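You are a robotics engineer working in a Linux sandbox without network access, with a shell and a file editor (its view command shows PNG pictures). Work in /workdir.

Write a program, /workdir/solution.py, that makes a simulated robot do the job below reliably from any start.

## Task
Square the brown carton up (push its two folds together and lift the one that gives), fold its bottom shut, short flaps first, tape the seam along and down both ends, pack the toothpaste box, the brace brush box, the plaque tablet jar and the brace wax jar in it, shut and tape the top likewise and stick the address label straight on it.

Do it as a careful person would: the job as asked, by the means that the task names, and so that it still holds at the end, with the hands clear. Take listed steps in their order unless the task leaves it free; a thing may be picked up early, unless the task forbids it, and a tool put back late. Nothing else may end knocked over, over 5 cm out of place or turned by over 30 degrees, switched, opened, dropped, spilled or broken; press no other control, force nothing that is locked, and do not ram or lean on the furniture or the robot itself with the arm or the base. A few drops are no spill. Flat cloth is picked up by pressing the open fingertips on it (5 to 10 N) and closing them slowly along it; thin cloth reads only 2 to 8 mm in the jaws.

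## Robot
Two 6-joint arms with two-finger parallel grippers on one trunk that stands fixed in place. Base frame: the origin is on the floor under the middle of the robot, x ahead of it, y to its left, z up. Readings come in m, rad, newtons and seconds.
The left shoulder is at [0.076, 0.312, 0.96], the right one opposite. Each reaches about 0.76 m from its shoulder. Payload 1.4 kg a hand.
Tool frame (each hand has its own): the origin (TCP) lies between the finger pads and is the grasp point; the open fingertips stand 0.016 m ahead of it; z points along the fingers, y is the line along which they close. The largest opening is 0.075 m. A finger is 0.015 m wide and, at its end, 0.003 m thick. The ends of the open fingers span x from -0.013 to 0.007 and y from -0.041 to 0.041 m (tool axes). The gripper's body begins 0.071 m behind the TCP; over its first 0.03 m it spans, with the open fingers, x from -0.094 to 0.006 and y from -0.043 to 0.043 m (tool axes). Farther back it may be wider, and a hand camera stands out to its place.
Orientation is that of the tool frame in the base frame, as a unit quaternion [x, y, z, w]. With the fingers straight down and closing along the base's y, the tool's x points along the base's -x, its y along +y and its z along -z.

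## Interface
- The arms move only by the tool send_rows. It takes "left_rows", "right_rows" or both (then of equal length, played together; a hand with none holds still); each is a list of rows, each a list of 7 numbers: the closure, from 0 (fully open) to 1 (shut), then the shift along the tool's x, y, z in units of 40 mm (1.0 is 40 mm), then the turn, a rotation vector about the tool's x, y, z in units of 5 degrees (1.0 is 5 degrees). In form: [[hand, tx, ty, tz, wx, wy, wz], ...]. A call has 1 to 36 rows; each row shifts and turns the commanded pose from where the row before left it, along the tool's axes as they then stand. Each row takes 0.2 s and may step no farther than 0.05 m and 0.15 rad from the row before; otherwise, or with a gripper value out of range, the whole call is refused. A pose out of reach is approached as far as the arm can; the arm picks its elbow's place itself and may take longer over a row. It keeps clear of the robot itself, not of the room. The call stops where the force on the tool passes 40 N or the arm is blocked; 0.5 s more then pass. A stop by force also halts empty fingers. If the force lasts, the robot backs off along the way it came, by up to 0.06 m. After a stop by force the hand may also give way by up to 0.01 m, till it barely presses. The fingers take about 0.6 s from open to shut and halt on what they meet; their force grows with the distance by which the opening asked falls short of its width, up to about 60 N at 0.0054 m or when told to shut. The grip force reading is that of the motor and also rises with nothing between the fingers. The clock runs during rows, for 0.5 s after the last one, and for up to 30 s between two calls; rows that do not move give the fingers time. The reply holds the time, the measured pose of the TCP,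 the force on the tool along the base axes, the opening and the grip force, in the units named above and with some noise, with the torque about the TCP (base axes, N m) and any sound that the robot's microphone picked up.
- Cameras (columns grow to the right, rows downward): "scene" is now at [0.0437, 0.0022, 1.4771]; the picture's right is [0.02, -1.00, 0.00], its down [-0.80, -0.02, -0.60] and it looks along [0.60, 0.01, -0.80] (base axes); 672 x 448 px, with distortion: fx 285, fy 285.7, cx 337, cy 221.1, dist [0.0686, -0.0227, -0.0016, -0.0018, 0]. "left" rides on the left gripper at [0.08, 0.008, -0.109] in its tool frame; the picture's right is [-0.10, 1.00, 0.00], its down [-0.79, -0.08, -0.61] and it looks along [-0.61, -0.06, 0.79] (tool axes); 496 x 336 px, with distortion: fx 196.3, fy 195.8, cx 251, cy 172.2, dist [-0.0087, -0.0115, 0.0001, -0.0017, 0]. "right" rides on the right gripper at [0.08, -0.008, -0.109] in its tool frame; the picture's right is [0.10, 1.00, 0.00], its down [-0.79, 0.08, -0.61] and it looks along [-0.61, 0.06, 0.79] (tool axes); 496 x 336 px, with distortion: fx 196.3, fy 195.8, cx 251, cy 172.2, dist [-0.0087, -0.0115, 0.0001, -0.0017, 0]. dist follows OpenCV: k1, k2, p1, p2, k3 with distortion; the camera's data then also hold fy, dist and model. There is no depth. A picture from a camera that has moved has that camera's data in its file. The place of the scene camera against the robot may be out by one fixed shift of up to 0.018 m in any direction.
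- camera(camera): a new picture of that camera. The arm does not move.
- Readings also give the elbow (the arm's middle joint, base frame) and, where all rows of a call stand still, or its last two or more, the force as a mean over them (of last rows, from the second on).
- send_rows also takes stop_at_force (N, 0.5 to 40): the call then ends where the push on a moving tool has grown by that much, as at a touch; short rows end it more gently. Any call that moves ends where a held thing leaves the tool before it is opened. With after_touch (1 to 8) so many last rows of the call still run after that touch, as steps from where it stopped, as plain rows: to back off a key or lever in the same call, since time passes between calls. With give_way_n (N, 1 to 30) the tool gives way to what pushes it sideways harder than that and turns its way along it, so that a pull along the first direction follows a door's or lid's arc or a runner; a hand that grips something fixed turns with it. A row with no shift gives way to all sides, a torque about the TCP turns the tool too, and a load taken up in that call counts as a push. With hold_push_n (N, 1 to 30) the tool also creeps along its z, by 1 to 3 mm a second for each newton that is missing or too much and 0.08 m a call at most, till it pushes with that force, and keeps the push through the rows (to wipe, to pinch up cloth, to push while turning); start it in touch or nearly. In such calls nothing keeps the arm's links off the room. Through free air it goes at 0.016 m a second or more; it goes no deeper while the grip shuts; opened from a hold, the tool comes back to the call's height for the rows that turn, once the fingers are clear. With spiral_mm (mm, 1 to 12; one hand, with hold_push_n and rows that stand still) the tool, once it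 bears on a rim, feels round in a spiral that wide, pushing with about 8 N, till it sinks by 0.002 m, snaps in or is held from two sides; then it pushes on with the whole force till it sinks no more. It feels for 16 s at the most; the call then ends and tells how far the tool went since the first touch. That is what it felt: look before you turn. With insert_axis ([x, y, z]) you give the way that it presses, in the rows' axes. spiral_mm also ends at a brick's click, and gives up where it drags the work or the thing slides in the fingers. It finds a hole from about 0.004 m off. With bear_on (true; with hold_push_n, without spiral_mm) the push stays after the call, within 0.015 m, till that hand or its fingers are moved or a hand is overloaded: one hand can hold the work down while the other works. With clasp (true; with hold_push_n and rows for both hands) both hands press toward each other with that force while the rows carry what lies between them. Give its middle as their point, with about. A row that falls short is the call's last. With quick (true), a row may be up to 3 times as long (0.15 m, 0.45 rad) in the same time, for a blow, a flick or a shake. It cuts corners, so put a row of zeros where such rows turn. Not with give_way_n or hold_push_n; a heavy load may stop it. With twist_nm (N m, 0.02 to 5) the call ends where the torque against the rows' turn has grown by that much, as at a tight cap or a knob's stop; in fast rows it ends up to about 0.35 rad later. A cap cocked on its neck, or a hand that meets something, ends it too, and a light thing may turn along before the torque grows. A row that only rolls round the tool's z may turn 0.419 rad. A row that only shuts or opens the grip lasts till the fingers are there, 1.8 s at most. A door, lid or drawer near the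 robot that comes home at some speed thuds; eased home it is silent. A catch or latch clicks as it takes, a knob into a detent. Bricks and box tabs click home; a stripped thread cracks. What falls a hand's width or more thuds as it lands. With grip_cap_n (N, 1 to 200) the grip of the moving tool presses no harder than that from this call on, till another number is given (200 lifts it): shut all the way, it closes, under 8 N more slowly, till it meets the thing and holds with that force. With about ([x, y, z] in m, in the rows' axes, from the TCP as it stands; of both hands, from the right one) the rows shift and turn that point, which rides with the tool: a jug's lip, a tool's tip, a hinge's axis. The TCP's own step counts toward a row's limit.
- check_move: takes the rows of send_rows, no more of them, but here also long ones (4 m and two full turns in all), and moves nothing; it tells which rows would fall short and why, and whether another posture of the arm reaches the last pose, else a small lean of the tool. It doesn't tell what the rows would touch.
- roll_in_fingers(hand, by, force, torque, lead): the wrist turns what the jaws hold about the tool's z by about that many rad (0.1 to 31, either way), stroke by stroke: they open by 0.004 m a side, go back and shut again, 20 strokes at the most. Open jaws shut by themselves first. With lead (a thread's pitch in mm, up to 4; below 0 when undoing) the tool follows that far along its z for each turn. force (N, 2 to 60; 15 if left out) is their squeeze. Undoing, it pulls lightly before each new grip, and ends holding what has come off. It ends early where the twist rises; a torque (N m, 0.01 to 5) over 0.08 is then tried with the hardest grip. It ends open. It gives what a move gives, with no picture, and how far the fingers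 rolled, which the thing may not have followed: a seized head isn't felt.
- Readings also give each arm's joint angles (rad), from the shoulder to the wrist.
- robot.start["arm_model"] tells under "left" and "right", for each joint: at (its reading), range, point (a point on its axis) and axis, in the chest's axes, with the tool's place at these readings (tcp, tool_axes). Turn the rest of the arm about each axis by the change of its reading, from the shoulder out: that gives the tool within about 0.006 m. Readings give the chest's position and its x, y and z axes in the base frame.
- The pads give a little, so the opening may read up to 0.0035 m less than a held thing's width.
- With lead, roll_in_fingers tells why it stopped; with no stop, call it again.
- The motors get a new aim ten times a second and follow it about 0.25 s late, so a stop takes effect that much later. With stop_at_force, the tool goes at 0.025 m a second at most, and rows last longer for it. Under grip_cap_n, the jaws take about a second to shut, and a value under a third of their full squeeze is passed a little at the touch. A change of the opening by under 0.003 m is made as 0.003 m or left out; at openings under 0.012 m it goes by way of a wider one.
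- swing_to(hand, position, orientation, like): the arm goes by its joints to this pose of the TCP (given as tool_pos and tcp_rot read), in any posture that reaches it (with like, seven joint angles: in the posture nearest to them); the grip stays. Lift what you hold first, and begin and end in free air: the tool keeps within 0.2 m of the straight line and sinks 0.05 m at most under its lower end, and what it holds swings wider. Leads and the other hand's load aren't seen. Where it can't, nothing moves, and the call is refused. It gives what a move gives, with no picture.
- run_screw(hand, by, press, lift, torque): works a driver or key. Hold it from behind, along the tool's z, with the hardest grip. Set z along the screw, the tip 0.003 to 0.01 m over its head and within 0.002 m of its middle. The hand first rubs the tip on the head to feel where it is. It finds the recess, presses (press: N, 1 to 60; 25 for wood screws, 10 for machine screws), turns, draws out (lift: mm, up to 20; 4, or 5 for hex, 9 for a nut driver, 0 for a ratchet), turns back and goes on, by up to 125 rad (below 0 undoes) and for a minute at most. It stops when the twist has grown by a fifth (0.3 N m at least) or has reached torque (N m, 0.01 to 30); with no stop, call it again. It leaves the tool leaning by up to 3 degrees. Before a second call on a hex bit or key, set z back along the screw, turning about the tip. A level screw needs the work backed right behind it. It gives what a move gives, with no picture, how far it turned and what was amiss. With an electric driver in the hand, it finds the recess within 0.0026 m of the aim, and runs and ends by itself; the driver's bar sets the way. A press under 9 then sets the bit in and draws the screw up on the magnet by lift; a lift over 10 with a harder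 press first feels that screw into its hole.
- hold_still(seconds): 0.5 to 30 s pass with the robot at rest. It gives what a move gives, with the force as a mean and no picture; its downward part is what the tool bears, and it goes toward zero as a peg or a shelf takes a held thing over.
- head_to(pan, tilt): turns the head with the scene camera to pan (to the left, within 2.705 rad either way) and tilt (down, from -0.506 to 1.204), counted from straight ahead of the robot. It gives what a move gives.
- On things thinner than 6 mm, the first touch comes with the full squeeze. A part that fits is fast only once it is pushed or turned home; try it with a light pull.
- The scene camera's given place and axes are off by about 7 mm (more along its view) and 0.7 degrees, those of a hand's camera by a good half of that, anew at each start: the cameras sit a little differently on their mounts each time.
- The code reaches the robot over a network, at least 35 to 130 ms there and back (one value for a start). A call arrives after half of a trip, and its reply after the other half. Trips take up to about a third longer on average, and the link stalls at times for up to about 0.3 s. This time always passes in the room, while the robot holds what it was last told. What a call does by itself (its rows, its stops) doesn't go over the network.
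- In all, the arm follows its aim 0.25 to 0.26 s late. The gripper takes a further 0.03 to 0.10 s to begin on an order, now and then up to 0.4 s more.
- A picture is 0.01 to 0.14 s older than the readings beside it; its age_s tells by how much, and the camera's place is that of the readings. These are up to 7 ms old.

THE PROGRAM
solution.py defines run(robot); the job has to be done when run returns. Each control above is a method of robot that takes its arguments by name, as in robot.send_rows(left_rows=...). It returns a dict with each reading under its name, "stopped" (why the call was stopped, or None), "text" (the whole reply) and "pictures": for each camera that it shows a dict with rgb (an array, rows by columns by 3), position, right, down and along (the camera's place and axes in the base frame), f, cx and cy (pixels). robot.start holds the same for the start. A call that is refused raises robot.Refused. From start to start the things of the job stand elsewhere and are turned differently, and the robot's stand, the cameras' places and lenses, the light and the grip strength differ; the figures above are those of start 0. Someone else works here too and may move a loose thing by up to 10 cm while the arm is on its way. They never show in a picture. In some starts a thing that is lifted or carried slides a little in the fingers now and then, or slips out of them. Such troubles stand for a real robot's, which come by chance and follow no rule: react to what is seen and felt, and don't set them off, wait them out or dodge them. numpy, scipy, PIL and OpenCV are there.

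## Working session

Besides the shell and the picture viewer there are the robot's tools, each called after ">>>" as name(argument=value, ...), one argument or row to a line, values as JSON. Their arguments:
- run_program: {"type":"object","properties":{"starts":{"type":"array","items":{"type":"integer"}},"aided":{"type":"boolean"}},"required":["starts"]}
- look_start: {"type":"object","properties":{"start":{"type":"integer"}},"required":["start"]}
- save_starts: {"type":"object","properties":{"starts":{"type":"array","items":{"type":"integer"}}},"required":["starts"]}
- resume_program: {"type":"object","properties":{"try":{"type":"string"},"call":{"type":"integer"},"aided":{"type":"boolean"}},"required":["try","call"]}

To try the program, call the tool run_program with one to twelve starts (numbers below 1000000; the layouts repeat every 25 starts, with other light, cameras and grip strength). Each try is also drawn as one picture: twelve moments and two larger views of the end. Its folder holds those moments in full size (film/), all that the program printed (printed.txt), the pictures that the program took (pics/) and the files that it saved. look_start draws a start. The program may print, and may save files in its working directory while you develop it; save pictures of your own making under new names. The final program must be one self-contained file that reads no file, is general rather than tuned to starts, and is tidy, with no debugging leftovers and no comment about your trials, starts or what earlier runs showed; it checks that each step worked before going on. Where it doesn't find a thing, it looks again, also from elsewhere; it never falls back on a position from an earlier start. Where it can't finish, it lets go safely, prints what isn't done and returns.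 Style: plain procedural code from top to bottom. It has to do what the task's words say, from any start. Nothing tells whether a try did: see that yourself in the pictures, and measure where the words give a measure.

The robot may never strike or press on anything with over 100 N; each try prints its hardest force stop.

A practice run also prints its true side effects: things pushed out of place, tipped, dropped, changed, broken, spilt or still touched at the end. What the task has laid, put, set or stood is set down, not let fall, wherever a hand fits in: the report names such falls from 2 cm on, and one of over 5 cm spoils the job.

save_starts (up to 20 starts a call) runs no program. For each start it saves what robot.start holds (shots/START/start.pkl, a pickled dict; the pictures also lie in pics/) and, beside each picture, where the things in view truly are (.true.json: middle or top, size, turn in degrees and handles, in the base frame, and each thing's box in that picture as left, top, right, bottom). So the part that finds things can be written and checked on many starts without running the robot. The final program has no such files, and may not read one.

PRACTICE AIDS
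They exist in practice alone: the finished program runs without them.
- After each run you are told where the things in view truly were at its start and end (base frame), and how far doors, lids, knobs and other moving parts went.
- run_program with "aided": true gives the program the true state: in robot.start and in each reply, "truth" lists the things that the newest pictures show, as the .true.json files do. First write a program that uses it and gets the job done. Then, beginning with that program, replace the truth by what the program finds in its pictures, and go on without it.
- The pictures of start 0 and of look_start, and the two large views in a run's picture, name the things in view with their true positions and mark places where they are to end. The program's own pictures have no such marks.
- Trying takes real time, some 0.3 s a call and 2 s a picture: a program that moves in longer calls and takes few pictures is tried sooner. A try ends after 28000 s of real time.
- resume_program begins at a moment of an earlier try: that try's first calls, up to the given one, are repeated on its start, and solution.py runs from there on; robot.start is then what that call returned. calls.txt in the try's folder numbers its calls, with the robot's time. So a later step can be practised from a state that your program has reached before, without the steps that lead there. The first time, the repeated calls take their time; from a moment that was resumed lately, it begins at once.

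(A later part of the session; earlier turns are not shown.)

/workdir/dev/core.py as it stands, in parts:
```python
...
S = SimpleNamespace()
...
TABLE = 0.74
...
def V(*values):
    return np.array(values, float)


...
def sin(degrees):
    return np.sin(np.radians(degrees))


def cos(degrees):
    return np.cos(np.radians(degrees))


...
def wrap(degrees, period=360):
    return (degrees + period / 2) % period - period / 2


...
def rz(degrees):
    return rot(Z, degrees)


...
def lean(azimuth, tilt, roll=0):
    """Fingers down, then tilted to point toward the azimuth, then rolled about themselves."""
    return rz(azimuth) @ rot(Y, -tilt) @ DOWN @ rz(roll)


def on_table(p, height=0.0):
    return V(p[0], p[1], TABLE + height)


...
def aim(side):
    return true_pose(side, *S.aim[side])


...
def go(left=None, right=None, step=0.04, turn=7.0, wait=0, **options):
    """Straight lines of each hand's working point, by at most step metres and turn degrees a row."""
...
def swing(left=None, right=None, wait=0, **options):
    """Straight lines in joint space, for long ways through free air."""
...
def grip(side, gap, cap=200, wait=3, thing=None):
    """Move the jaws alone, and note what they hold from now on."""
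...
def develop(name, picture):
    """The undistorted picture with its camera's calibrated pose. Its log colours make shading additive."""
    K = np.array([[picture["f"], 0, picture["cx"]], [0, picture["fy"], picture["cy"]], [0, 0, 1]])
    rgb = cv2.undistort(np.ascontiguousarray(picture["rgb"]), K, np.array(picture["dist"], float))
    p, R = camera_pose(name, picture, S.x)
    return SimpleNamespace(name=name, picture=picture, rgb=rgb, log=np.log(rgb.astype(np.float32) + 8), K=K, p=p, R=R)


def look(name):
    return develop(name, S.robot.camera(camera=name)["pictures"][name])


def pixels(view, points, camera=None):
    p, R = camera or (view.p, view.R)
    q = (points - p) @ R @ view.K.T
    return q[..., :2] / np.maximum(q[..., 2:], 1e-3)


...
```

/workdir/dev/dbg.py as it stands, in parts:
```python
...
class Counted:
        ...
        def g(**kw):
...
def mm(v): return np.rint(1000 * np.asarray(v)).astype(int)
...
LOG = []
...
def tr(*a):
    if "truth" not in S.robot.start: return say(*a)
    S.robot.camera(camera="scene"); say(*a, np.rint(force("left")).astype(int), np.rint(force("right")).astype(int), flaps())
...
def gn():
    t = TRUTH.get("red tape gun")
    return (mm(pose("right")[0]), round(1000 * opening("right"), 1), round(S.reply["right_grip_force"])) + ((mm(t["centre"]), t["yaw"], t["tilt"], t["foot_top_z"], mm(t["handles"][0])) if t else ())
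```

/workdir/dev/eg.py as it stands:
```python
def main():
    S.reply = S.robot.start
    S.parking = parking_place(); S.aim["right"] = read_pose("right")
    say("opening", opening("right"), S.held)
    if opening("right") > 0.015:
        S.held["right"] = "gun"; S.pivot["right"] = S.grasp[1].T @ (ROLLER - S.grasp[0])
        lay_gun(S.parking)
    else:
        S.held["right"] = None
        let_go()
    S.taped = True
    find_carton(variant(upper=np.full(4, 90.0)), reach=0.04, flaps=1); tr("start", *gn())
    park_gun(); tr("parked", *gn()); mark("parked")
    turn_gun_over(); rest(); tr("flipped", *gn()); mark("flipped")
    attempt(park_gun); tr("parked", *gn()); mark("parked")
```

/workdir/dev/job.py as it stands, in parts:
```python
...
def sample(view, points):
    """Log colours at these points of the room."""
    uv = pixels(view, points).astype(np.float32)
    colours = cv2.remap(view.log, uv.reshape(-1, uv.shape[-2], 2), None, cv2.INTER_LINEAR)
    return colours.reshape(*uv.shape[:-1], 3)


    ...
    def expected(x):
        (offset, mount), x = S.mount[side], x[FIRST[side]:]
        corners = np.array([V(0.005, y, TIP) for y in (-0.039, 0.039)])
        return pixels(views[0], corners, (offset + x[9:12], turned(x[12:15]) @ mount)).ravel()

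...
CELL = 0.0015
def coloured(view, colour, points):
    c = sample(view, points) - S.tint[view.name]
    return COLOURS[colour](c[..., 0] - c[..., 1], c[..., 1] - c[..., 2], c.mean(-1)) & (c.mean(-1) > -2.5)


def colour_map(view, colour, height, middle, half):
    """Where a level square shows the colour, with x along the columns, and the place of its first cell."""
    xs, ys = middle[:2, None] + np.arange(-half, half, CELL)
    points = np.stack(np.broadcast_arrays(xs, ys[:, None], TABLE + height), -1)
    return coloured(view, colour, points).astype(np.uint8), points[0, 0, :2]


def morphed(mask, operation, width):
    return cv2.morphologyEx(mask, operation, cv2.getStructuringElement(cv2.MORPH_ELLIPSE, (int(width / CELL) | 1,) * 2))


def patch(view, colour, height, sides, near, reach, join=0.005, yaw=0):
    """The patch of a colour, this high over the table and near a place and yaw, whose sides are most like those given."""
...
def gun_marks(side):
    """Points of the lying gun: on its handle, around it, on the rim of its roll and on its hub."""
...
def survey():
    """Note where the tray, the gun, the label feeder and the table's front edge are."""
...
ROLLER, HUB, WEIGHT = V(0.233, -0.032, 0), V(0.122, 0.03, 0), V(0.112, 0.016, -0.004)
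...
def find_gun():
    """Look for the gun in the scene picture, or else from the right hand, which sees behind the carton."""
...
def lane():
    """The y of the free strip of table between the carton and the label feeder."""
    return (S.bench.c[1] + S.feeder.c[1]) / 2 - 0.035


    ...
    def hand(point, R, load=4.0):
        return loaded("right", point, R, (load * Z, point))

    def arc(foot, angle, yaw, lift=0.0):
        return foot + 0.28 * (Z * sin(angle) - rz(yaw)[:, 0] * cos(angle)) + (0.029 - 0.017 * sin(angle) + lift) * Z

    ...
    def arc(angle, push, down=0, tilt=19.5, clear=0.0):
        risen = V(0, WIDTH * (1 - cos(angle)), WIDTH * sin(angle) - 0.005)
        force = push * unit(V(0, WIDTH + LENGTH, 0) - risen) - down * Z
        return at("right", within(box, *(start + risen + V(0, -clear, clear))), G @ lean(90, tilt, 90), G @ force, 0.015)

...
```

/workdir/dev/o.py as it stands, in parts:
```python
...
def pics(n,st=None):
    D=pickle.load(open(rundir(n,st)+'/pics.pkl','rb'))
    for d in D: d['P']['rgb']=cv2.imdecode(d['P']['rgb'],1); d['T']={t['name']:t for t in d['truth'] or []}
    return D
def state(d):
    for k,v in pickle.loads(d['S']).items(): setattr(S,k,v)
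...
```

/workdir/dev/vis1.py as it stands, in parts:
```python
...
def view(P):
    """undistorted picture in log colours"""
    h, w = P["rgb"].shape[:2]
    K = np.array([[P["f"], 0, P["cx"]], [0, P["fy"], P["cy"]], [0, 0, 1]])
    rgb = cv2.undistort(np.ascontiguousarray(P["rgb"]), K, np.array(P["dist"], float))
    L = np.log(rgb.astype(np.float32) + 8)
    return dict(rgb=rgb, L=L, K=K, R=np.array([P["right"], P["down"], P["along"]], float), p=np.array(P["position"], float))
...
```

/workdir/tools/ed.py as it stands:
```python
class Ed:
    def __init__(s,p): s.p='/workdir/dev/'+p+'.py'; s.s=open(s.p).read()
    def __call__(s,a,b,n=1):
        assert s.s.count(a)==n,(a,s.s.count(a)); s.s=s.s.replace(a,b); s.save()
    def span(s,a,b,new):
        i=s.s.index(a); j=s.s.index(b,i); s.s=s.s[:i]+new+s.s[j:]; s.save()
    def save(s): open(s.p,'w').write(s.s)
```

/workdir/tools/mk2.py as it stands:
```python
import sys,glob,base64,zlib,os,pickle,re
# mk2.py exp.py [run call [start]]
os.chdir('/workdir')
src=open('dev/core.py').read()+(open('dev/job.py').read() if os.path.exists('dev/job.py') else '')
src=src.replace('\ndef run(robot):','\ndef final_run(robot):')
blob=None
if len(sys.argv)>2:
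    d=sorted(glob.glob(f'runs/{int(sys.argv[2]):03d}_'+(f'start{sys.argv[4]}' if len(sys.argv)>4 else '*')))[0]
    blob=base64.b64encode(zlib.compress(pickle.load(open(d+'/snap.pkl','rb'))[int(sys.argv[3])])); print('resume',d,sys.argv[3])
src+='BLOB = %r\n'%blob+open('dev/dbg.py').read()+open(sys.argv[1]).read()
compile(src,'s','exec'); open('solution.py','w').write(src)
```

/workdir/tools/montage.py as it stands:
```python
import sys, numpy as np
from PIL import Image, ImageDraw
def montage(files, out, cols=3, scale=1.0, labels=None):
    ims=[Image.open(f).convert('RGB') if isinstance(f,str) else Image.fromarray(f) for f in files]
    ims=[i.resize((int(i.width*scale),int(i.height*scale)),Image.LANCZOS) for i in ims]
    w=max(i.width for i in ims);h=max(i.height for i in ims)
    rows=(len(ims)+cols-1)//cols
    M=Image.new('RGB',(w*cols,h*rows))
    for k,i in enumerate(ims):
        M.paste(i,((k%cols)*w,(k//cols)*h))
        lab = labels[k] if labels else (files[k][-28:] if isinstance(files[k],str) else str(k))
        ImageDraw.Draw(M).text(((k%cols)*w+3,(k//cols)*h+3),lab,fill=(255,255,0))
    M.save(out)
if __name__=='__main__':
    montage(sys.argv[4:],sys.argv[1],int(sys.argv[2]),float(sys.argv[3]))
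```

```bash
cd /workdir && cat runs/102_start5/log.txt | cut -c1-230
```

```text
[242] opening 0.0218 {'left': None, 'right': None}
[249]   scene ['2/33', '2/32', '-4/28', '0/29', '1/32'] 0.43
[250] start [ 241 -459 1004] 54.7 0 [ 393 -371  769] 55.0 0 [0.74, 0.798] [ 354 -458  769] [0 0 0] [ 0  1 -2] LBF=92 LW=87 |[424 -44 861] -35 90
[251]   gun scene [ 357 -448] 48 1 2.25
[251]   ways True ['plain', 'reversed', 'from the far side']
[252] parked [ 241 -459 1004] 54.7 0 [ 393 -371  769] 55.0 0 [0.74, 0.798] [ 354 -458  769] [0 0 0] [ 0  1 -2] LBF=92 LW=87 |[424 -44 861] -35 90
[252] MARK parked [465  16] yaw 55.4 skew 91.4 [90 90 90 90] err [-2  2  0] LBF=92 LW=87 |[424 -44 861] -35 90
[254]   gun right [ 352 -460] -135 1 1.0
[256]   gun scene [ 357 -448] 48 1 2.25
[261] raised [ 364 -448 1022] 22.1 9 [ 360 -422  892] 58.0 76 [0.735, 1.048] [ 363 -450  983] [0 0 0] [-1  0 -4] LBF=92 LW=87 |[424 -44 861] -35 90
[263] hangs [ 367 -433 1062] 22.1 9 [ 368 -420  929] 33.0 80 [0.767, 1.09] [ 367 -439 1022] [0 0 0] [-2  0 -6] LBF=92 LW=87 |[424 -44 861] -35 90
[265] turned [ 436 -271 1076] 22.1 9 [ 464 -283  947] 19.0 99 [0.787, 1.106] [ 450 -271 1040] [-1  0  0] [ 1 -1 -2] BBF=90 FBF=90 LBF=92 |[424 -44 861] -35 90
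[267] over [ 489 -271 1066] 22.1 10 [ 520 -283  938] 17.0 100 [0.779, 1.098] [ 503 -271 1031] [0 0 0] [ 1  0 -5] BBF=90 FBF=90 LBF=92 |[424 -44 861] -35 90
[268] !! stopped in row 35 (right hand): the force on the tool passed its limit at 43 N (the readings are from after the stop); the commanded pose is now the measured one stopped in row 35 (right hand): the force on the tool passe
[268] FAILED Trouble('a move was cut short (stopped in row 35 (right hand): the force on the tool passed its limit at 43 N (the readings are from after the stop); the commanded pose is now the measured one)') ['main:1931', 'turn_g
```

View /workdir/runs/102_start5/film.png

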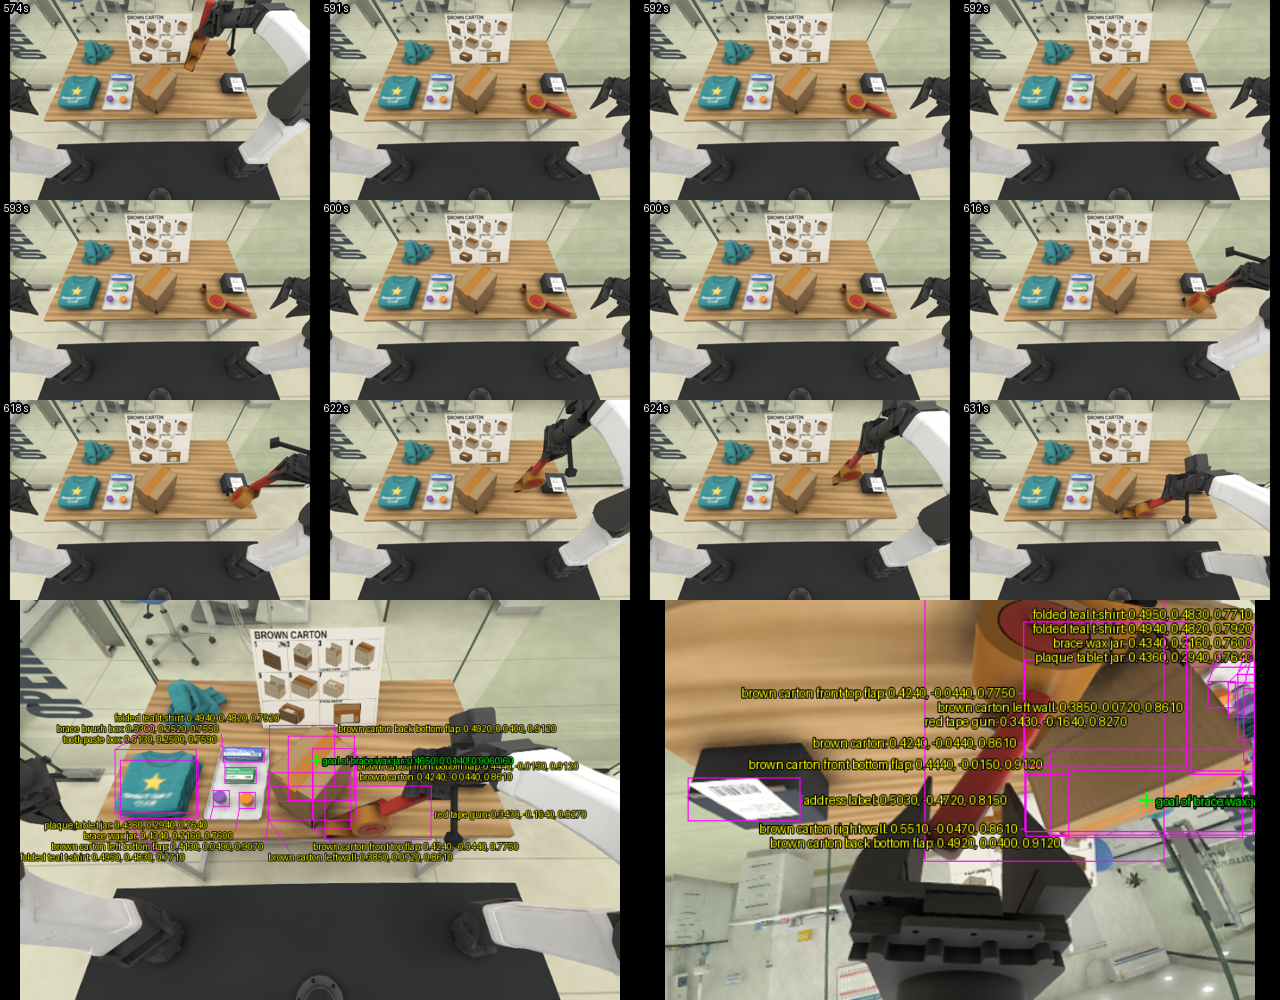

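```bash
cd /workdir && python3 - <<'E'
import sys; sys.path.insert(0,'tools')
from ed import Ed
e=Ed('job')
e.span('''    foot = on_table(V(max(S.front + 0.22, 0.54), lane()))''','''    grip("right", 0.055, wait=2)
    go(right=(aim("right")[0] + 0.1 * Z, None))


def park_gun''','''    grip("right", 0, thing="gun")
    foot = on_table(V(max(S.front + 0.33, 0.64), lane()))
    swing(right=hand(arc(foot - 0.21 * X, 90, 0, 0.035), lean(0, 20))); tr("turned", *gn())
    for stage in ((0.12, 70, 0.035, 35), (0, 45, 0.03, 55), (0, 35, 0, 55), (0, 20, 0, 45), (0, 6, 0, 30)):
        back, angle, lift, tilt = stage
        go(right=hand(arc(foot - back * X, angle, 0, lift), lean(0, tilt), 4 * bool(lift)), step=0.012, turn=3); tr("low", *gn())
    go(right=hand(arc(foot, 0, 0, -0.002), lean(0, 25), 0), step=0.005); tr("laid", *gn())
''')
E
python3 tools/mk2.py dev/eg.py 95 242 5
```

```text
resume runs/095_start5 242
```

>>> resume_program(
  try="runs/095_start5",
  call=242,
  aided=true,
)

```text
start 5: the program ran to its end; ended at 802 s after 133 calls; force stops 0; side effects: none; picture: runs/103_start5/film.png
truly, at the start (base frame, m): brown carton middle [0.494, 0.009, 0.742], turned -80.0 degrees; toothpaste box middle [0.613, 0.25, 0.759], turned -91.0 degrees; brown carton inside top [0.45, 0.001, 0.813], turned -80.0 degrees; brace brush box middle [0.53, 0.252, 0.755], turned -91.0 degrees; plaque tablet jar middle [0.436, 0.294, 0.764], turned -91.0 degrees; brace wax jar middle [0.434, 0.216, 0.76], turned -91.0 degrees; address label middle [0.503, -0.472, 0.815], turned -94.0 degrees; brown carton back bottom flap middle [0.434, -0.144, 0.751], turned to 0.0 degrees (shut 90.0, open 0.0); brown carton front bottom flap middle [0.409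, -0.007, 0.742], turned to 0.0 degrees (shut 90.0, open 0.0); brown carton left bottom flap middle [0.407, 0.024, 0.748], turned to 0.0 degrees (shut 90.0, open 0.0); folded teal t-shirt middle [0.494, 0.482, 0.792], turned -90.0 degrees; brown carton back wall middle [0.519, -0.128, 0.751], turned to 178.0 degrees (shut 90.0, open 0.0); folded teal t-shirt middle [0.495, 0.483, 0.771], turned -89.0 degrees; folded teal t-shirt middle [0.499, 0.476, 0.75], turned -91.0 degrees; brown carton left wall middle [0.488, 0.039, 0.748], turned to 2.0 degrees (shut 90.0, open 0.0); red tape gun middle [0.502, -0.303, 0.769], turned -2.0 degrees
truly, at the end (base frame, m): brown carton middle [0.424, -0.044, 0.861], turned -35.0 degrees; toothpaste box middle [0.613, 0.25, 0.759], turned -91.0 degrees; brown carton inside top [0.465, 0.014, 0.906], turned -35.0 degrees; brace brush box middle [0.53, 0.252, 0.755], turned -91.0 degrees; plaque tablet jar middle [0.436, 0.294, 0.764], turned -91.0 degrees; brace wax jar middle [0.434, 0.216, 0.76], turned -91.0 degrees; address label middle [0.502, -0.473, 0.815], turned -93.0 degrees; red tape gun middle [0.389, -0.374, 0.769], turned 56.0 degrees; folded teal t-shirt middle [0.494, 0.482, 0.792], turned -90.0 degrees; folded teal t-shirt middle [0.495, 0.483, 0.771], turned -89.0 degrees; folded teal t-shirt middle [0.499, 0.476, 0.75], turned -91.0 degrees; label feeder middle [0.534, -0.475, 0.777], turned -93.0 degrees; white goods tray middle [0.515, 0.253, 0.745], turned -91.0 degrees; brown carton left wall middle [0.385, 0.072, 0.861], turned to 87.2 degrees (shut 90.0, open 0.0); brown carton left bottom flap middle [0.413, 0.049, 0.907], turned to 91.5 degrees (shut 90.0, open 0.0)
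truly, parts that move: brown carton back bottom flap turns from 90 (shut) to 0 (open) degrees: 0 at the start, 0 to 90.4 on the way, 90.4 at the end; brown carton front bottom flap turns from 90 (shut) to 0 (open) degrees: 0 at the start, 0 to 90.3 on the way, 90.3 at the end; brown carton left bottom flap turns from 90 (shut) to 0 (open) degrees: 0 at the start, 0 to 91.5 on the way, 91.5 at the end; brown carton back wall turns from 90 (shut) to 0 (open) degrees: 178 at the start, 92.8 to 178 on the way, 92.8 at the end; brown carton left wall turns from 90 (shut) to 0 (open) degrees: 2 at the start, 2 to 87.2 on the way, 87.2 at the end; brown carton front top flap turns from 90 (shut) to 0 (open) degrees: 0.5 at the start, 0.5 to 0.5 on the way, 0.5 at the end; brown carton right wall turns from 90 (shut) to 0 (open) degrees: 87.2 at the start, 87.2 to 87.2 on the way, 87.2 at the end; brown carton right bottom flap turns from 90 (shut) to 0 (open) degrees: 91 at the start, 91 to 91 on the way, 91 at the end
```

```bash
cd /workdir && cat runs/103_start5/log.txt | cut -c1-150 | sed 's/\] \[0 0 0\].*//'
```

```text
[242] opening 0.0218 {'left': None, 'right': None}
[249]   scene ['6/34', '3/33', '-2/29', '2/30', '6/33'] 0.46
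[250] start [ 242 -458 1005] 54.7 0 [ 400 -370  769] 56.0 0 [0.74, 0.798] [ 362 -457  769] [ 0 -1  1] [1 0 0] LBF=92 LW=87 |[424 -44 861] -35 90
[251]   gun scene [ 363 -445] 51 1 2.25
[251]   ways True ['plain', 'reversed', 'from the far side']
[252] parked [ 242 -458 1005] 54.7 0 [ 400 -370  769] 56.0 0 [0.74, 0.798] [ 362 -457  769] [ 0 -1  1] [1 0 0] LBF=92 LW=87 |[424 -44 861] -35 90
[252] MARK parked [464  17] yaw 55.1 skew 92.1 [90 90 90 90] err [-4  4  0] LBF=92 LW=87 |[424 -44 861] -35 90
[254]   gun right [ 360 -458] -135 1 1.0
[256]   gun scene [ 363 -445] 51 1 2.25
[261] raised [ 369 -449 1022] 22.1 12 [ 365 -422  893] 58.0 75 [0.737, 1.049] [ 367 -451  984
[263] hangs [ 373 -435 1064] 22.1 12 [ 378 -414  934] 38.0 76 [0.773, 1.095] [ 373 -439 1026
[266] turned [ 427 -272 1087] 21.8 53 [ 458 -285  959] 16.0 100 [0.8, 1.119] [ 442 -273 1052
[268] low [ 419 -272 1066] 21.8 52 [ 479 -286  949] 5.0 114 [0.793, 1.104] [ 442 -272 1035
[270] low [ 437 -269  994] 21.8 52 [ 529 -286  900] 2.0 132 [0.764, 1.037] [ 467 -271  971] [0 1 0] [ 1  1 -4] BBF=90 FBF=90 LBF=92 |[424 -44 861] -35
[272] low [ 417 -262  942] 21.8 52 [ 518 -278  857] 2.0 136 [0.726, 0.988] [ 451 -264  923] [1 0 1] [ 0 -1  1] BBF=90 FBF=90 LBF=92 LW=87 |[424 -44 86
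[274] low [ 409 -254  908] 21.8 53 [ 523 -270  839] 3.0 145 [0.722, 0.956] [ 446 -256  894
[276] low [ 392 -250  830] 21.8 52 [ 523 -267  799] 1.0 164 [0.725, 0.872] [ 433 -250  825] [1 0 0] [0 1 0] BBF=90 FBF=90 LBF=92 LW=87 |[424 -44 861] 
[278] laid [ 389 -249  798] 21.8 52 [ 524 -267  782] 0.0 171 [0.727, 0.837] [ 431 -250  796] [0 1 0] [-1 -1  0] BBF=90 FBF=90 LBF=92 LW=87 |[424 -44 8
[282] flipped [ 239 -458 1005] 54.7 0 [ 515 -254  767] 0.0 174 [0.725, 0.81] [ 422 -237  761
[282] MARK flipped [464  17] yaw 55.1 skew 92.1 [90 90 90 90] err [-4  4  0] LBF=92 LW=87 |[424 -44 861] -35 90
[283]   gun scene [ 438 -218] -3 1 1.25
[285]   gun right [ 577 -272] -180 1 0.38
[285] MISHAP the tape gun is not to be seen park_gun:954 find_gun:822
[286] then [0 0 0] [-1  0 -1] BBF=90 FBF=90 RBF=91 |[424 -44 861] -35 90
[289]   scene ['4/32', '3/31', '5/32', '5/32', '4/31'] 0.43
[290]   scene ['8/33', '1/32', '-0/29', '4/30', '6/32'] 0.43
[295]   sight left 27/0.61/67 [-1 -1  1] [-0.   0.1 -0.1] [1 1]
[295]   sight right 30/0.63/69 [-1  1  2] [ 0.  -0.   0.2] [0 0]
[295] MARK again [464  18] yaw 54.9 skew 92.2 [90 90 90 90] err [-3  4  0] LBF=92 LW=87 |[424 -44 861] -35 90
[296]   gun scene [ 417 -213] -3 -1 1.44
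[296]   ways False ['plain']
[298]   gun right [ 435 -221] -3 -1 1.5
[310]   gun scene [ 348 -443] 51 -1 1.62
[310]   ways True ['plain', 'reversed', 'from the far side']
[312]   gun right [ 357 -458] 51 -1 1.12
[314]   gun scene [ 348 -443] 51 -1 1.62
[317] MISHAP the tape gun's handle was missed park_gun:960 turn_gun_over:931 grip_gun:840
[318] then [0 0 0] [-2  0  9] LBF=92 LW=87 |[424 -44 861] -35 90
[322]   scene ['6/33', '7/33', '5/33', '-2/26', '1/29'] 0.43
[323]   scene ['8/36', '3/32', '-12/13', '6/34', '7/35'] 0.46
[328]   sight left 23/0.51/55 [-1  0  1] [-0.   0.1 -0. ] [1 0]
[328]   sight right 31/0.62/68 [-1  1  1] [0.  0.  0.1] [0 0]
[328] MARK again [464  17] yaw 54.9 skew 92.5 [90 90 90 90] err [-4  4  0] LBF=92 LW=87 |[424 -44 861] -35 90
[329]   gun scene [ 352 -445] 54 -1 1.5
[329]   ways True ['plain', 'reversed', 'from the far side']
[331]   gun right [ 360 -460] 54 -1 1.12
[333]   gun scene [ 348 -448] 54 -1 1.62
[338] raised [ 348 -444 1022] 22.1 13 [ 365 -445  892] 57.0 104 [0.735, 1.049] [ 339 -454  983
[340] hangs [ 355 -432 1062] 22.1 13 [ 381 -439  934] 39.0 105 [0.775, 1.093] [ 348 -443 1023] [1 0 0] [ 1 -1 -4] LBF=92 LW=87 |[424 -44 861] -35 90
[343] turned [ 425 -275 1086] 21.8 53 [ 467 -257  964] 11.0 80 [0.806, 1.123] [ 451 -277 1055] [0 1 1] [-1  0 -5] BBF=90 FBF=90 LBF=92 |[424 -44 861] 
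[345] low [ 417 -274 1066] 21.8 52 [ 486 -258  956] 3.0 67 [0.802, 1.111] [ 448 -277 1041] [1 0 1] [ 0 -1 -4] BBF=90 FBF=90 LBF=92 |[424 -44 861] -35 
[347] low [ 435 -271  993] 21.8 52 [ 535 -257  909] 0.0 48 [0.773, 1.045] [ 472 -274  978
[349] low [ 414 -268  940] 21.8 53 [ 520 -254  865] 0.0 44 [0.735, 0.994] [ 452 -271  929] [1 0 0] [0 0 2] BBF=90 FBF=90 LBF=92 LW=87 |[424 -44 861] -
[351] low [ 395 -266  893] 21.8 53 [ 518 -252  842] -1.0 31 [0.736, 0.948] [ 437 -268  890] [1 1 0] [ 0 -1  0] BBF=90 FBF=90 LBF=92 |[424 -44 861] -35
[353] low [ 377 -262  821] 21.8 52 [ 513 -249  803] -1.0 13 [0.738, 0.868] [ 422 -265  824] [1 0 0] [-1  0 -1] BBF=90 FBF=90 LBF=92 LW=87 |[424 -44 86
[355] laid [ 376 -261  792] 21.8 53 [ 514 -248  788] -1.0 7 [0.739, 0.837] [ 420 -263  799] [1 1 1] [-4  0  1] FBF=90 LBF=92 |[424 -44 861] -35 90
[356] !!  right hand out of reach, approached as far as the arm can: row 1 (row 1: the arm can't take that pose from this posture; short by 0.0 m and 
[360]   gun scene [ 420 -263] -3 1 2.0
[360]   ways False ['plain']
[362]   gun right [ 431 -280] 0 1 2.0
[374]   gun scene [ 354 -451] 51 1 2.25
[374]   ways True ['plain', 'reversed', 'from the far side']
[375] parked [ 235 -456  994] 54.7 0 [ 389 -374  769] 56.0 0 [0.74, 0.798] [ 351 -461  769] [1 0 0
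[375] MARK parked [464  17] yaw 54.9 skew 92.5 [90 90 90 90] err [-4  4  0] LBF=92 LW=87 |[424 -44 861] -35 90
```

```bash
cd /workdir && cat dev/o.py | head -60; python3 - <<'E'
exec(open('/workdir/dev/o.py').read())
D=pics(103,5)
ims=[];L=[]
for d in D:
    if d['n'] in (283,298,310,312,331,360):
        state(d); v=develop(d['name'],d['P'])
        t=[t for t in d['truth'] if t['name']=='red tape gun'][0]
        uv=pixels(v,V(*t['centre'])[None])[0].astype(int)
        r=60 if d['name']=='scene' else 150
        im=cv2.getRectSubPix(v.rgb,(2*r,2*r),tuple(map(float,uv)))
        ims.append(cv2.resize(im,(400,400),interpolation=cv2.INTER_CUBIC)); L.append(str(d['n']))
        print(d['n'],t['centre'],t['yaw'],t['tilt'],t['handles'])
montage(ims,'/workdir/tmp/m.png',3,1,L)
E
```

```text
"""offline: core + job + helpers"""
import sys,os,glob,pickle,time
sys.path[:0]=['/workdir/dev','/workdir/tools']
BLOB=None
exec(open('/workdir/dev/core.py').read()+(open('/workdir/dev/job.py').read() if os.path.exists('/workdir/dev/job.py') else '')+open('/workdir/dev/dbg.py').read())
from montage import montage
loud=sight; sight=_sight
S.x=np.zeros(N); S.P=np.diag(DOUBT**2); S.n=0
def rundir(n,st=None): return sorted(glob.glob(f'/workdir/runs/{int(n):03d}_'+('*' if st is None else f'start{st}')))[0]
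def pics(n,st=None):
    D=pickle.load(open(rundir(n,st)+'/pics.pkl','rb'))
    for d in D: d['P']['rgb']=cv2.imdecode(d['P']['rgb'],1); d['T']={t['name']:t for t in d['truth'] or []}
    return D
def state(d):
    for k,v in pickle.loads(d['S']).items(): setattr(S,k,v)
def draw(view,shape,z,im=None,col=(0,255,255),zoom=2):
    im=cv2.resize(view.rgb,None,fx=zoom,fy=zoom,interpolation=cv2.INTER_CUBIC) if im is None else im
    place,_=outline(view,shape,z,8/zoom)
    for u in place(z): cv2.circle(im,tuple(np.rint(((u+0.5)*zoom-0.5)*16).astype(int)),14,col,-1,cv2.LINE_AA,4)
    return im
def refit(d,zoom=1,crop=None):
    state(d); v=develop(d['name'],d['P']); r=sight(v,shape_of(S.guess)); im=cv2.resize(v.rgb,None,fx=zoom,fy=zoom,interpolation=cv2.INTER_CUBIC)
    place,normal=outline(v,shape_of(S.guess),r.z,6 if d['name']!='scene' else 3.5); uv=place(r.z); e,dark=edge_strength(v,uv,normal,6,True)
    m=2.5*1.5*gaussian_filter1d(e,1.5,1,mode='constant')[:,12]
    for u,a,k in zip(uv,m,dark[:,12]): cv2.circle(im,tuple(np.rint(((u+0.5)*zoom-0.5)*16).astype(int)),16,(0,0,255) if k else (0,255,0) if a>0.12 else (255,255,0) if a>0.05 else (255,0,0),-1,cv2.LINE_AA,4)
    print(d['n'],d['name'],f'{r.score:.0f}/{r.share:.2f}/{r.count}',mm(r.z[:3]),np.round(r.z[3:6],1),np.round(r.z[6:]*[1e3,1e3,1,1,1,1,1,1],1))
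    return im if crop is None else im[crop[1]*zoom:crop[3]*zoom,crop[0]*zoom:crop[2]*zoom]
def wall(d,end,box=None,top=0.125):
    state(d); v=develop(d['name'],d['P']); b=box or S.box
    vs=np.arange(-0.08,0.08,0.0005)*-end; hs=np.arange(top,-0.005,-0.0005)
    P=b.c+np.stack(np.broadcast_arrays(vs[None,:],end*0.1035,hs[:,None]),-1)@rz(b.yaw).T
    im=cv2.remap(v.rgb,pixels(v,P).astype(np.float32),None,cv2.INTER_CUBIC)
    for h in np.arange(0,top,0.01):
        y=int((top-h)/0.0005); cv2.line(im,(0,y),(12,y),(255,255,255),1); cv2.putText(im,str(int(round(h*1000))),(14,y+4),0,0.35,(255,255,255),1)
    return im
283 [0.515, -0.254, 0.767] 0.0 174 [[0.422, -0.237, 0.761]]
298 [0.513, -0.246, 0.768] -1.0 174 [[0.42, -0.227, 0.761]]
310 [0.419, -0.396, 0.767] 56.0 176 [[0.352, -0.464, 0.761]]
312 [0.419, -0.396, 0.767] 56.0 176 [[0.352, -0.464, 0.761]]
331 [0.417, -0.397, 0.767] 59.0 176 [[0.353, -0.467, 0.761]]
360 [0.51, -0.26, 0.769] 0.0 0 [[0.416, -0.277, 0.769]]
```

View /workdir/tmp/m.png

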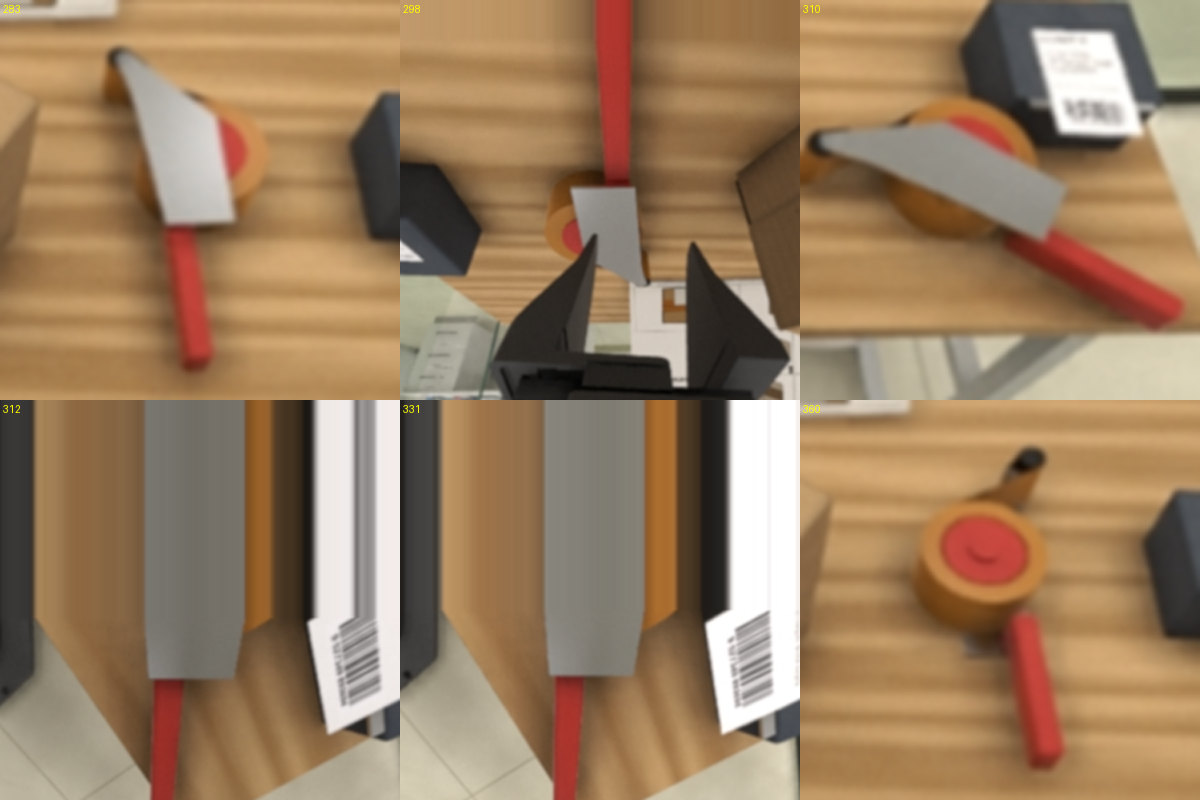

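```bash
cd /workdir && python3 - <<'E'
exec(open('/workdir/dev/o.py').read())
D=pics(103,5)
ims=[]
for d in D:
    if d['n'] in (283,298,310):
        state(d); v=develop(d['name'],d['P']); t=d['T']['red tape gun']
        h=V(*t['handles'][0]); G=rz(t['yaw'])
        xs=np.arange(-0.09,0.27,0.0006); ys=np.arange(0.1,-0.08,-0.0006)
        P=on_table(h)+np.stack(np.broadcast_arrays(xs[None,:],-ys[:,None],0.06+0.1*(xs[None,:]-0.12)),-1)@G.T
        im=cv2.remap(v.rgb,pixels(v,P).astype(np.float32),None,cv2.INTER_CUBIC)
        for x in np.arange(-0.05,0.27,0.05): cv2.line(im,(int((x+.09)/.0006),0),(int((x+.09)/.0006),300),(255,255,255),1)
        for y in np.arange(-0.04,0.1,0.04): cv2.line(im,(0,int((.1-y)/.0006)),(600,int((.1-y)/.0006)),(255,255,255),1)
        ims.append(im)
        pts=on_table(h)+np.array([V(x,-y,0.06) for x,y in ((.09,.01),(.13,.02),(.17,0))])@G.T
        c=sample(v,pts)-S.tint[v.name]; print(d['n'],np.c_[c[:,0]-c[:,1],c[:,1]-c[:,2],c.mean(1)])
montage(ims,'/workdir/tmp/m.png',2,1,['a','b','c'])
E
```

```text
283 [[-0.196 -0.333  0.403]
 [-0.197 -0.333  0.447]
 [-0.199 -0.321  0.341]]
298 [[-0.201 -0.304  0.146]
 [-0.196 -0.291  0.036]
 [-0.203 -0.29   0.108]]
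310 [[-0.192 -0.293  0.101]
 [-0.198 -0.298  0.102]
 [-0.196 -0.296  0.073]]
```

View /workdir/tmp/m.png

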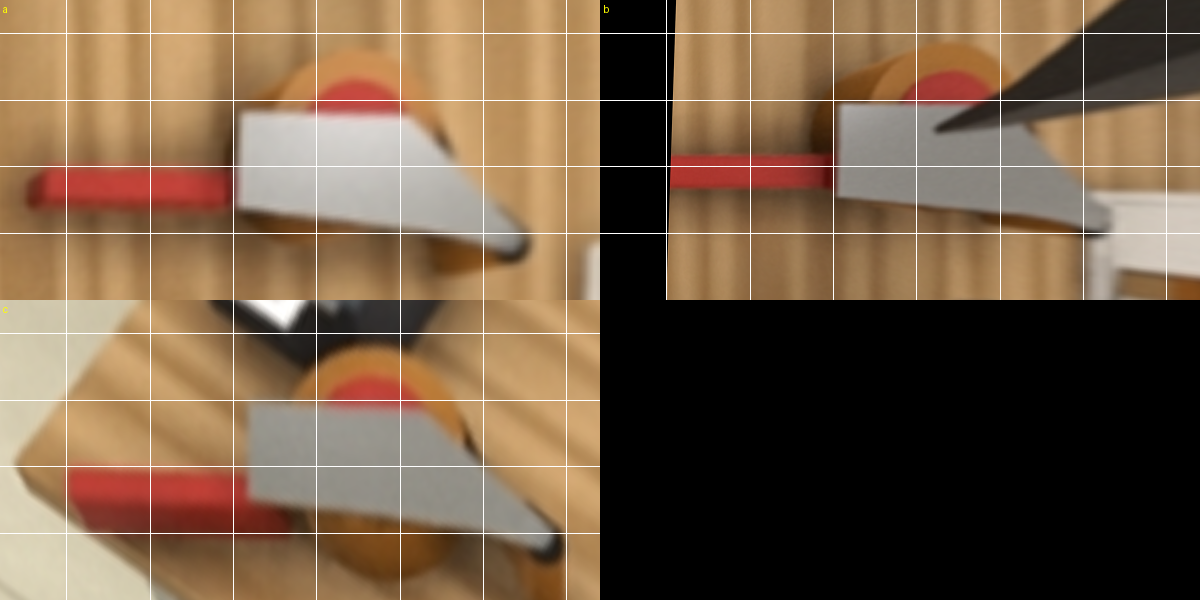

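```bash
cd /workdir && python3 - <<'E'
import sys; sys.path.insert(0,'tools')
from ed import Ed
e=Ed('job')
e('''    "not wood": lambda a, b, light: b < -0.15,''','''    "grey": lambda a, b, light: (abs(a + 0.2) < 0.13) & (abs(b + 0.31) < 0.15),
    "not wood": lambda a, b, light: b < -0.15,''')
e.span('def gun_marks(side):','def survey():','''def gun_marks(side):
    """Groups of points on the lying gun, each with its colour and weight. Upside down, a side plate covers the roll."""
    handle = [V(x, 0, 0.038) for x in np.linspace(-0.06, 0.04, 8)]
    around = [V(x, y, 0.035) for x in (-0.06, -0.02, 0.02) for y in (-0.03, 0.03)] + [V(-0.085, 0, 0.035)] * 2
    rim = [HUB + V(0.048 * cos(a), 0.048 * sin(a), 0.048) for a in range(-15, 196, 30)]
    hub = [HUB + V(0.025 * cos(a), 0.025 * sin(a), 0.055) for a in range(0, 360, 45)]
    plate = [V(x, y, 0.058) for x in (0.07, 0.11, 0.15) for y in (-0.018, 0.018)] + [V(0.18, -0.012, 0.065), V(0.205, -0.03, 0.065)]
    head = [(rim, "orange", 1), (rim, "red", 0.5), (hub, "red", 0.25)] if side > 0 else [(plate, "grey", 1.25)]
    return [(points * V(1, side, 1), colour, weight) for points, colour, weight in [(handle, "red", 1), (around, "red", -1), *head]]


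def by_handle(view, gun):
    """The gun placed exactly by its handle, if that is about where it is expected."""
    handle = patch(view, "red", 0.025 + 0.004 * gun.side, (0.133, 0.03), gun.c, 0.035, yaw=gun.yaw)
    return handle and SimpleNamespace(c=handle.c, yaw=handle.yaw, side=gun.side)


def see_gun(view, near, reach):
    """The lying gun, by the middle of its handle. Its yaw points to the roller; its side is -1 if it lies upside down."""
    mask, origin = colour_map(view, "red", 0.04, near, reach)
    cells = np.argwhere(morphed(mask, cv2.MORPH_OPEN, 0.012)[::3, ::3])
    if not len(cells):
        return None
    places, found = np.c_[origin + 3 * CELL * cells[:, ::-1], np.full(len(cells), TABLE)], []
    for side in (1, -1):
        marks = gun_marks(side)
        for yaw in range(-180, 180, 3):
            scores = sum(weight * coloured(view, colour, places[:, None] + points @ rz(yaw).T).mean(1) for points, colour, weight in marks)
            found.append(SimpleNamespace(c=places[scores == scores.max()].mean(0), yaw=yaw, side=side, score=scores.max()))
    gun = max(found, key=lambda gun: gun.score); say("  gun", view.name, mm(gun.c[:2]), gun.yaw, gun.side, round(gun.score, 2))
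    return by_handle(view, gun) or gun if gun.score > 1.4 else None


''')
e('''        before, S.gun = S.gun, see_gun(look("right"), S.gun.c, 0.15) or find_gun()
''','''        view = look("right")
        before, S.gun = S.gun, by_handle(view, S.gun) or see_gun(view, S.gun.c, 0.15) or find_gun()
''')
e('''    go(right=hand(arc(foot, 0, 0, -0.002), lean(0, 25), 0), step=0.005); tr("laid", *gn())
''','''    grip("right", 0, 12, thing="gun")
    go(right=hand(arc(foot, 0, 0, -0.002), lean(0, 25), -3), step=0.005); tr("laid", *gn())
''')
E
cat > tmp/t1.py <<'E'
exec(open('/workdir/dev/o.py').read())
say=lambda *a: LOG.append(a)
for run,st in ((103,5),(99,5)):
  for d in pics(run,st):
    t=d['T'].get('red tape gun')
    if not t or t['foot_top_z'][1]>0.815: continue
    state(d); v=develop(d['name'],d['P']); h=V(*t['handles'][0])
    if d['name']=='left': continue
    t0=time.time(); g=see_gun(v,V(0.55,-0.2),0.45) if d['name']=='scene' else see_gun(v,h,0.15); t0=time.time()-t0
    b=by_handle(v,SimpleNamespace(c=on_table(h)+V(.01,.01,0),yaw=t['yaw'],side=1 if t['tilt']<90 else -1))
    f=lambda g: g and (mm(g.c-h)[:2].tolist(),round(wrap(g.yaw-t['yaw'])),g.side)
    print(run,d['n'],d['name'],t['tilt'],f(g),LOG[-1][-1],f(b),round(t0,1))
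E
python3 tmp/t1.py
```

```text
103 249 scene 0 ([4, 5], 3, 1) 2.25 ([4, 5], 3, 1) 0.4
103 250 scene 0 ([4, 5], 4, 1) 2.25 ([4, 5], 4, 1) 0.4
103 251 scene 0 ([4, 5], 4, 1) 2.25 ([3, 6], 4, 1) 0.4
103 252 scene 0 ([4, 5], 3, 1) 2.25 ([4, 5], 4, 1) 0.4
103 254 right 0 ([2, 0], 180, -1) 2.25 ([3, 2], 0, 1) 0.1
103 256 scene 0 ([4, 5], 4, 1) 2.25 ([5, 5], 5, 1) 0.3
103 282 scene 176 ([3, 5], -2, -1) 2.25 ([3, 4], -2, -1) 0.2
103 283 scene 174 ([4, 4], -1, -1) 2.25 ([4, 5], -1, -1) 0.2
103 285 right 176 None 0.91 None 0.0
103 286 scene 175 ([4, 5], -1, -1) 2.25 ([4, 5], -1, -1) 0.2
103 289 scene 176 ([4, 4], -2, -1) 2.25 ([4, 4], -2, -1) 0.2
103 290 scene 176 ([5, 3], -2, -1) 2.25 ([5, 3], -2, -1) 0.2
103 296 scene 176 ([4, 4], -2, -1) 2.25 ([4, 4], -2, -1) 0.2
103 298 right 174 ([20, 1], 0, -1) 2.25 ([20, 1], 0, -1) 0.1
103 310 scene 176 ([5, 8], 177, -1) 2.25 ([5, 8], -2, -1) 0.2
103 312 right 176 ([-4, -6], 179, -1) 2.25 ([-4, -6], -1, -1) 0.1
103 314 scene 176 ([5, 8], 177, -1) 2.25 ([5, 8], -3, -1) 0.2
103 318 scene 174 ([5, 8], 177, -1) 2.25 ([6, 8], -2, -1) 0.2
103 322 scene 175 ([7, 7], 178, -1) 2.25 ([6, 7], -3, -1) 0.2
103 323 scene 176 ([4, 8], 177, -1) 2.25 ([4, 8], -3, -1) 0.2
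103 329 scene 175 ([5, 7], 177, -1) 2.25 ([5, 7], -3, -1) 0.2
103 331 right 176 ([-3, -7], 180, -1) 2.25 ([-3, -6], 0, -1) 0.1
103 333 scene 175 ([4, 7], 178, -1) 2.25 ([4, 7], -1, -1) 0.2
103 360 scene 0 ([8, 7], 0, 1) 2.0 ([9, 6], 2, 1) 0.3
103 362 right 0 ([15, 3], 0, 1) 2.0 ([16, 4], 0, 1) 0.2
103 374 scene 0 ([4, 6], 4, 1) 2.25 ([4, 5], 4, 1) 0.3
103 375 scene 0 ([4, 5], 4, 1) 2.25 ([4, 5], 4, 1) 0.3
99 251 scene 0 ([-84, 93], -163, -1) 1.88 None 0.2
99 253 scene 0 ([-116, 43], 174, -1) 1.75 None 0.2
99 261 scene 0 ([-97, 59], 177, -1) 1.88 None 0.2
99 263 scene 0 ([-123, -18], 92, -1) 1.88 None 0.2
99 266 scene 0 ([1, 6], 0, 1) 2.25 ([1, 6], 0, 1) 0.3
99 267 scene 0 ([1, 6], 0, 1) 2.25 ([1, 6], 0, 1) 0.3
99 269 right 0 ([57, -15], 167, -1) 1.53 ([9, -5], -1, 1) 0.1
99 271 scene 0 ([2, 6], 0, 1) 2.25 ([1, 7], 1, 1) 0.3
99 283 scene 0 ([5, 5], 5, 1) 2.25 ([5, 5], 5, 1) 0.4
99 284 scene 0 ([5, 5], 5, 1) 2.25 ([5, 5], 5, 1) 0.3
```

```bash
cd /workdir && python3 - <<'E'
import sys; sys.path.insert(0,'tools')
from ed import Ed
e=Ed('job')
e('''    head = [(rim, "orange", 1), (rim, "red", 0.5), (hub, "red", 0.25)] if side > 0 else [(plate, "grey", 1.25)]
''','''    head = [(rim, "orange", 1), (rim, "red", 0.5), (hub, "red", 0.25)]
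    if side < 0:
        head = [(plate, "grey", 1), (rim[2:6], "grey", -1), (around, "grey", -0.5), (rim[2:6], "orange", 0.25)]
''')
E
python3 tmp/t1.py | awk '{print}' | cut -c1-80 | grep -v "2.25 (" 
```

```text
103 254 right 0 None 1.25 ([3, 2], 0, 1) 0.2
103 282 scene 176 ([3, 5], -2, -1) 2.19 ([3, 4], -2, -1) 0.3
103 283 scene 174 ([4, 4], -1, -1) 2.0 ([4, 5], -1, -1) 0.3
103 285 right 176 None 0.69 None 0.1
103 286 scene 175 ([4, 5], -1, -1) 2.0 ([4, 5], -1, -1) 0.3
103 289 scene 176 ([4, 4], -2, -1) 2.19 ([4, 4], -2, -1) 0.3
103 290 scene 176 ([4, 3], -2, -1) 2.19 ([5, 3], -2, -1) 0.3
103 296 scene 176 ([4, 4], -2, -1) 2.12 ([4, 4], -2, -1) 0.3
103 310 scene 176 ([5, 8], -3, -1) 2.19 ([5, 8], -2, -1) 0.3
103 312 right 176 None 1.25 ([-4, -6], -1, -1) 0.2
103 314 scene 176 ([5, 8], -3, -1) 2.19 ([5, 8], -3, -1) 0.3
103 318 scene 174 ([5, 8], -3, -1) 2.0 ([6, 8], -2, -1) 0.3
103 322 scene 175 ([7, 7], -2, -1) 2.12 ([6, 7], -3, -1) 0.3
103 329 scene 175 ([5, 7], -2, -1) 2.12 ([5, 7], -3, -1) 0.3
103 331 right 176 None 1.25 ([-3, -6], 0, -1) 0.2
103 360 scene 0 ([8, 7], 0, 1) 2.0 ([9, 6], 2, 1) 0.4
103 362 right 0 ([15, 3], 0, 1) 2.0 ([16, 4], 0, 1) 0.3
99 251 scene 0 None 1.38 None 0.2
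99 253 scene 0 ([-125, 55], 174, -1) 1.5 None 0.2
99 261 scene 0 ([-116, 77], 177, -1) 1.5 None 0.2
99 263 scene 0 ([-123, -18], 98, -1) 1.56 None 0.2
99 269 right 0 None 1.38 ([9, -5], -1, 1) 0.2
```

```bash
cd /workdir && cat > tmp/t2.py <<'E'
exec(open('/workdir/dev/o.py').read())
D=[d for d in pics(99,5) if d['n'] in (251,253,263,255,265)]
ims=[]
for d in D:
    state(d); v=develop(d['name'],d['P']); ims.append(cv2.resize(v.rgb,(600,400)))
montage(ims,'/workdir/tmp/m.png',2,1,[str(d['n']) for d in D])
E
python3 tmp/t2.py; grep -n "gun" runs/099_start5/log.txt | cut -c1-100 | head -12
```

```text
3:[247]   gun scene [ 731 -221] 123 1 2.0
9:[257]   gun scene [ 759 -310] 144 1 2.25
15:[267]   gun scene [ 631 -263] 174 1 2.25
17:[269]   gun right [ 640 -268] 177 1 1.38
18:[271]   gun scene [ 631 -258] 177 1 2.25
19:[283]   gun scene [ 360 -449] 51 1 2.25
```

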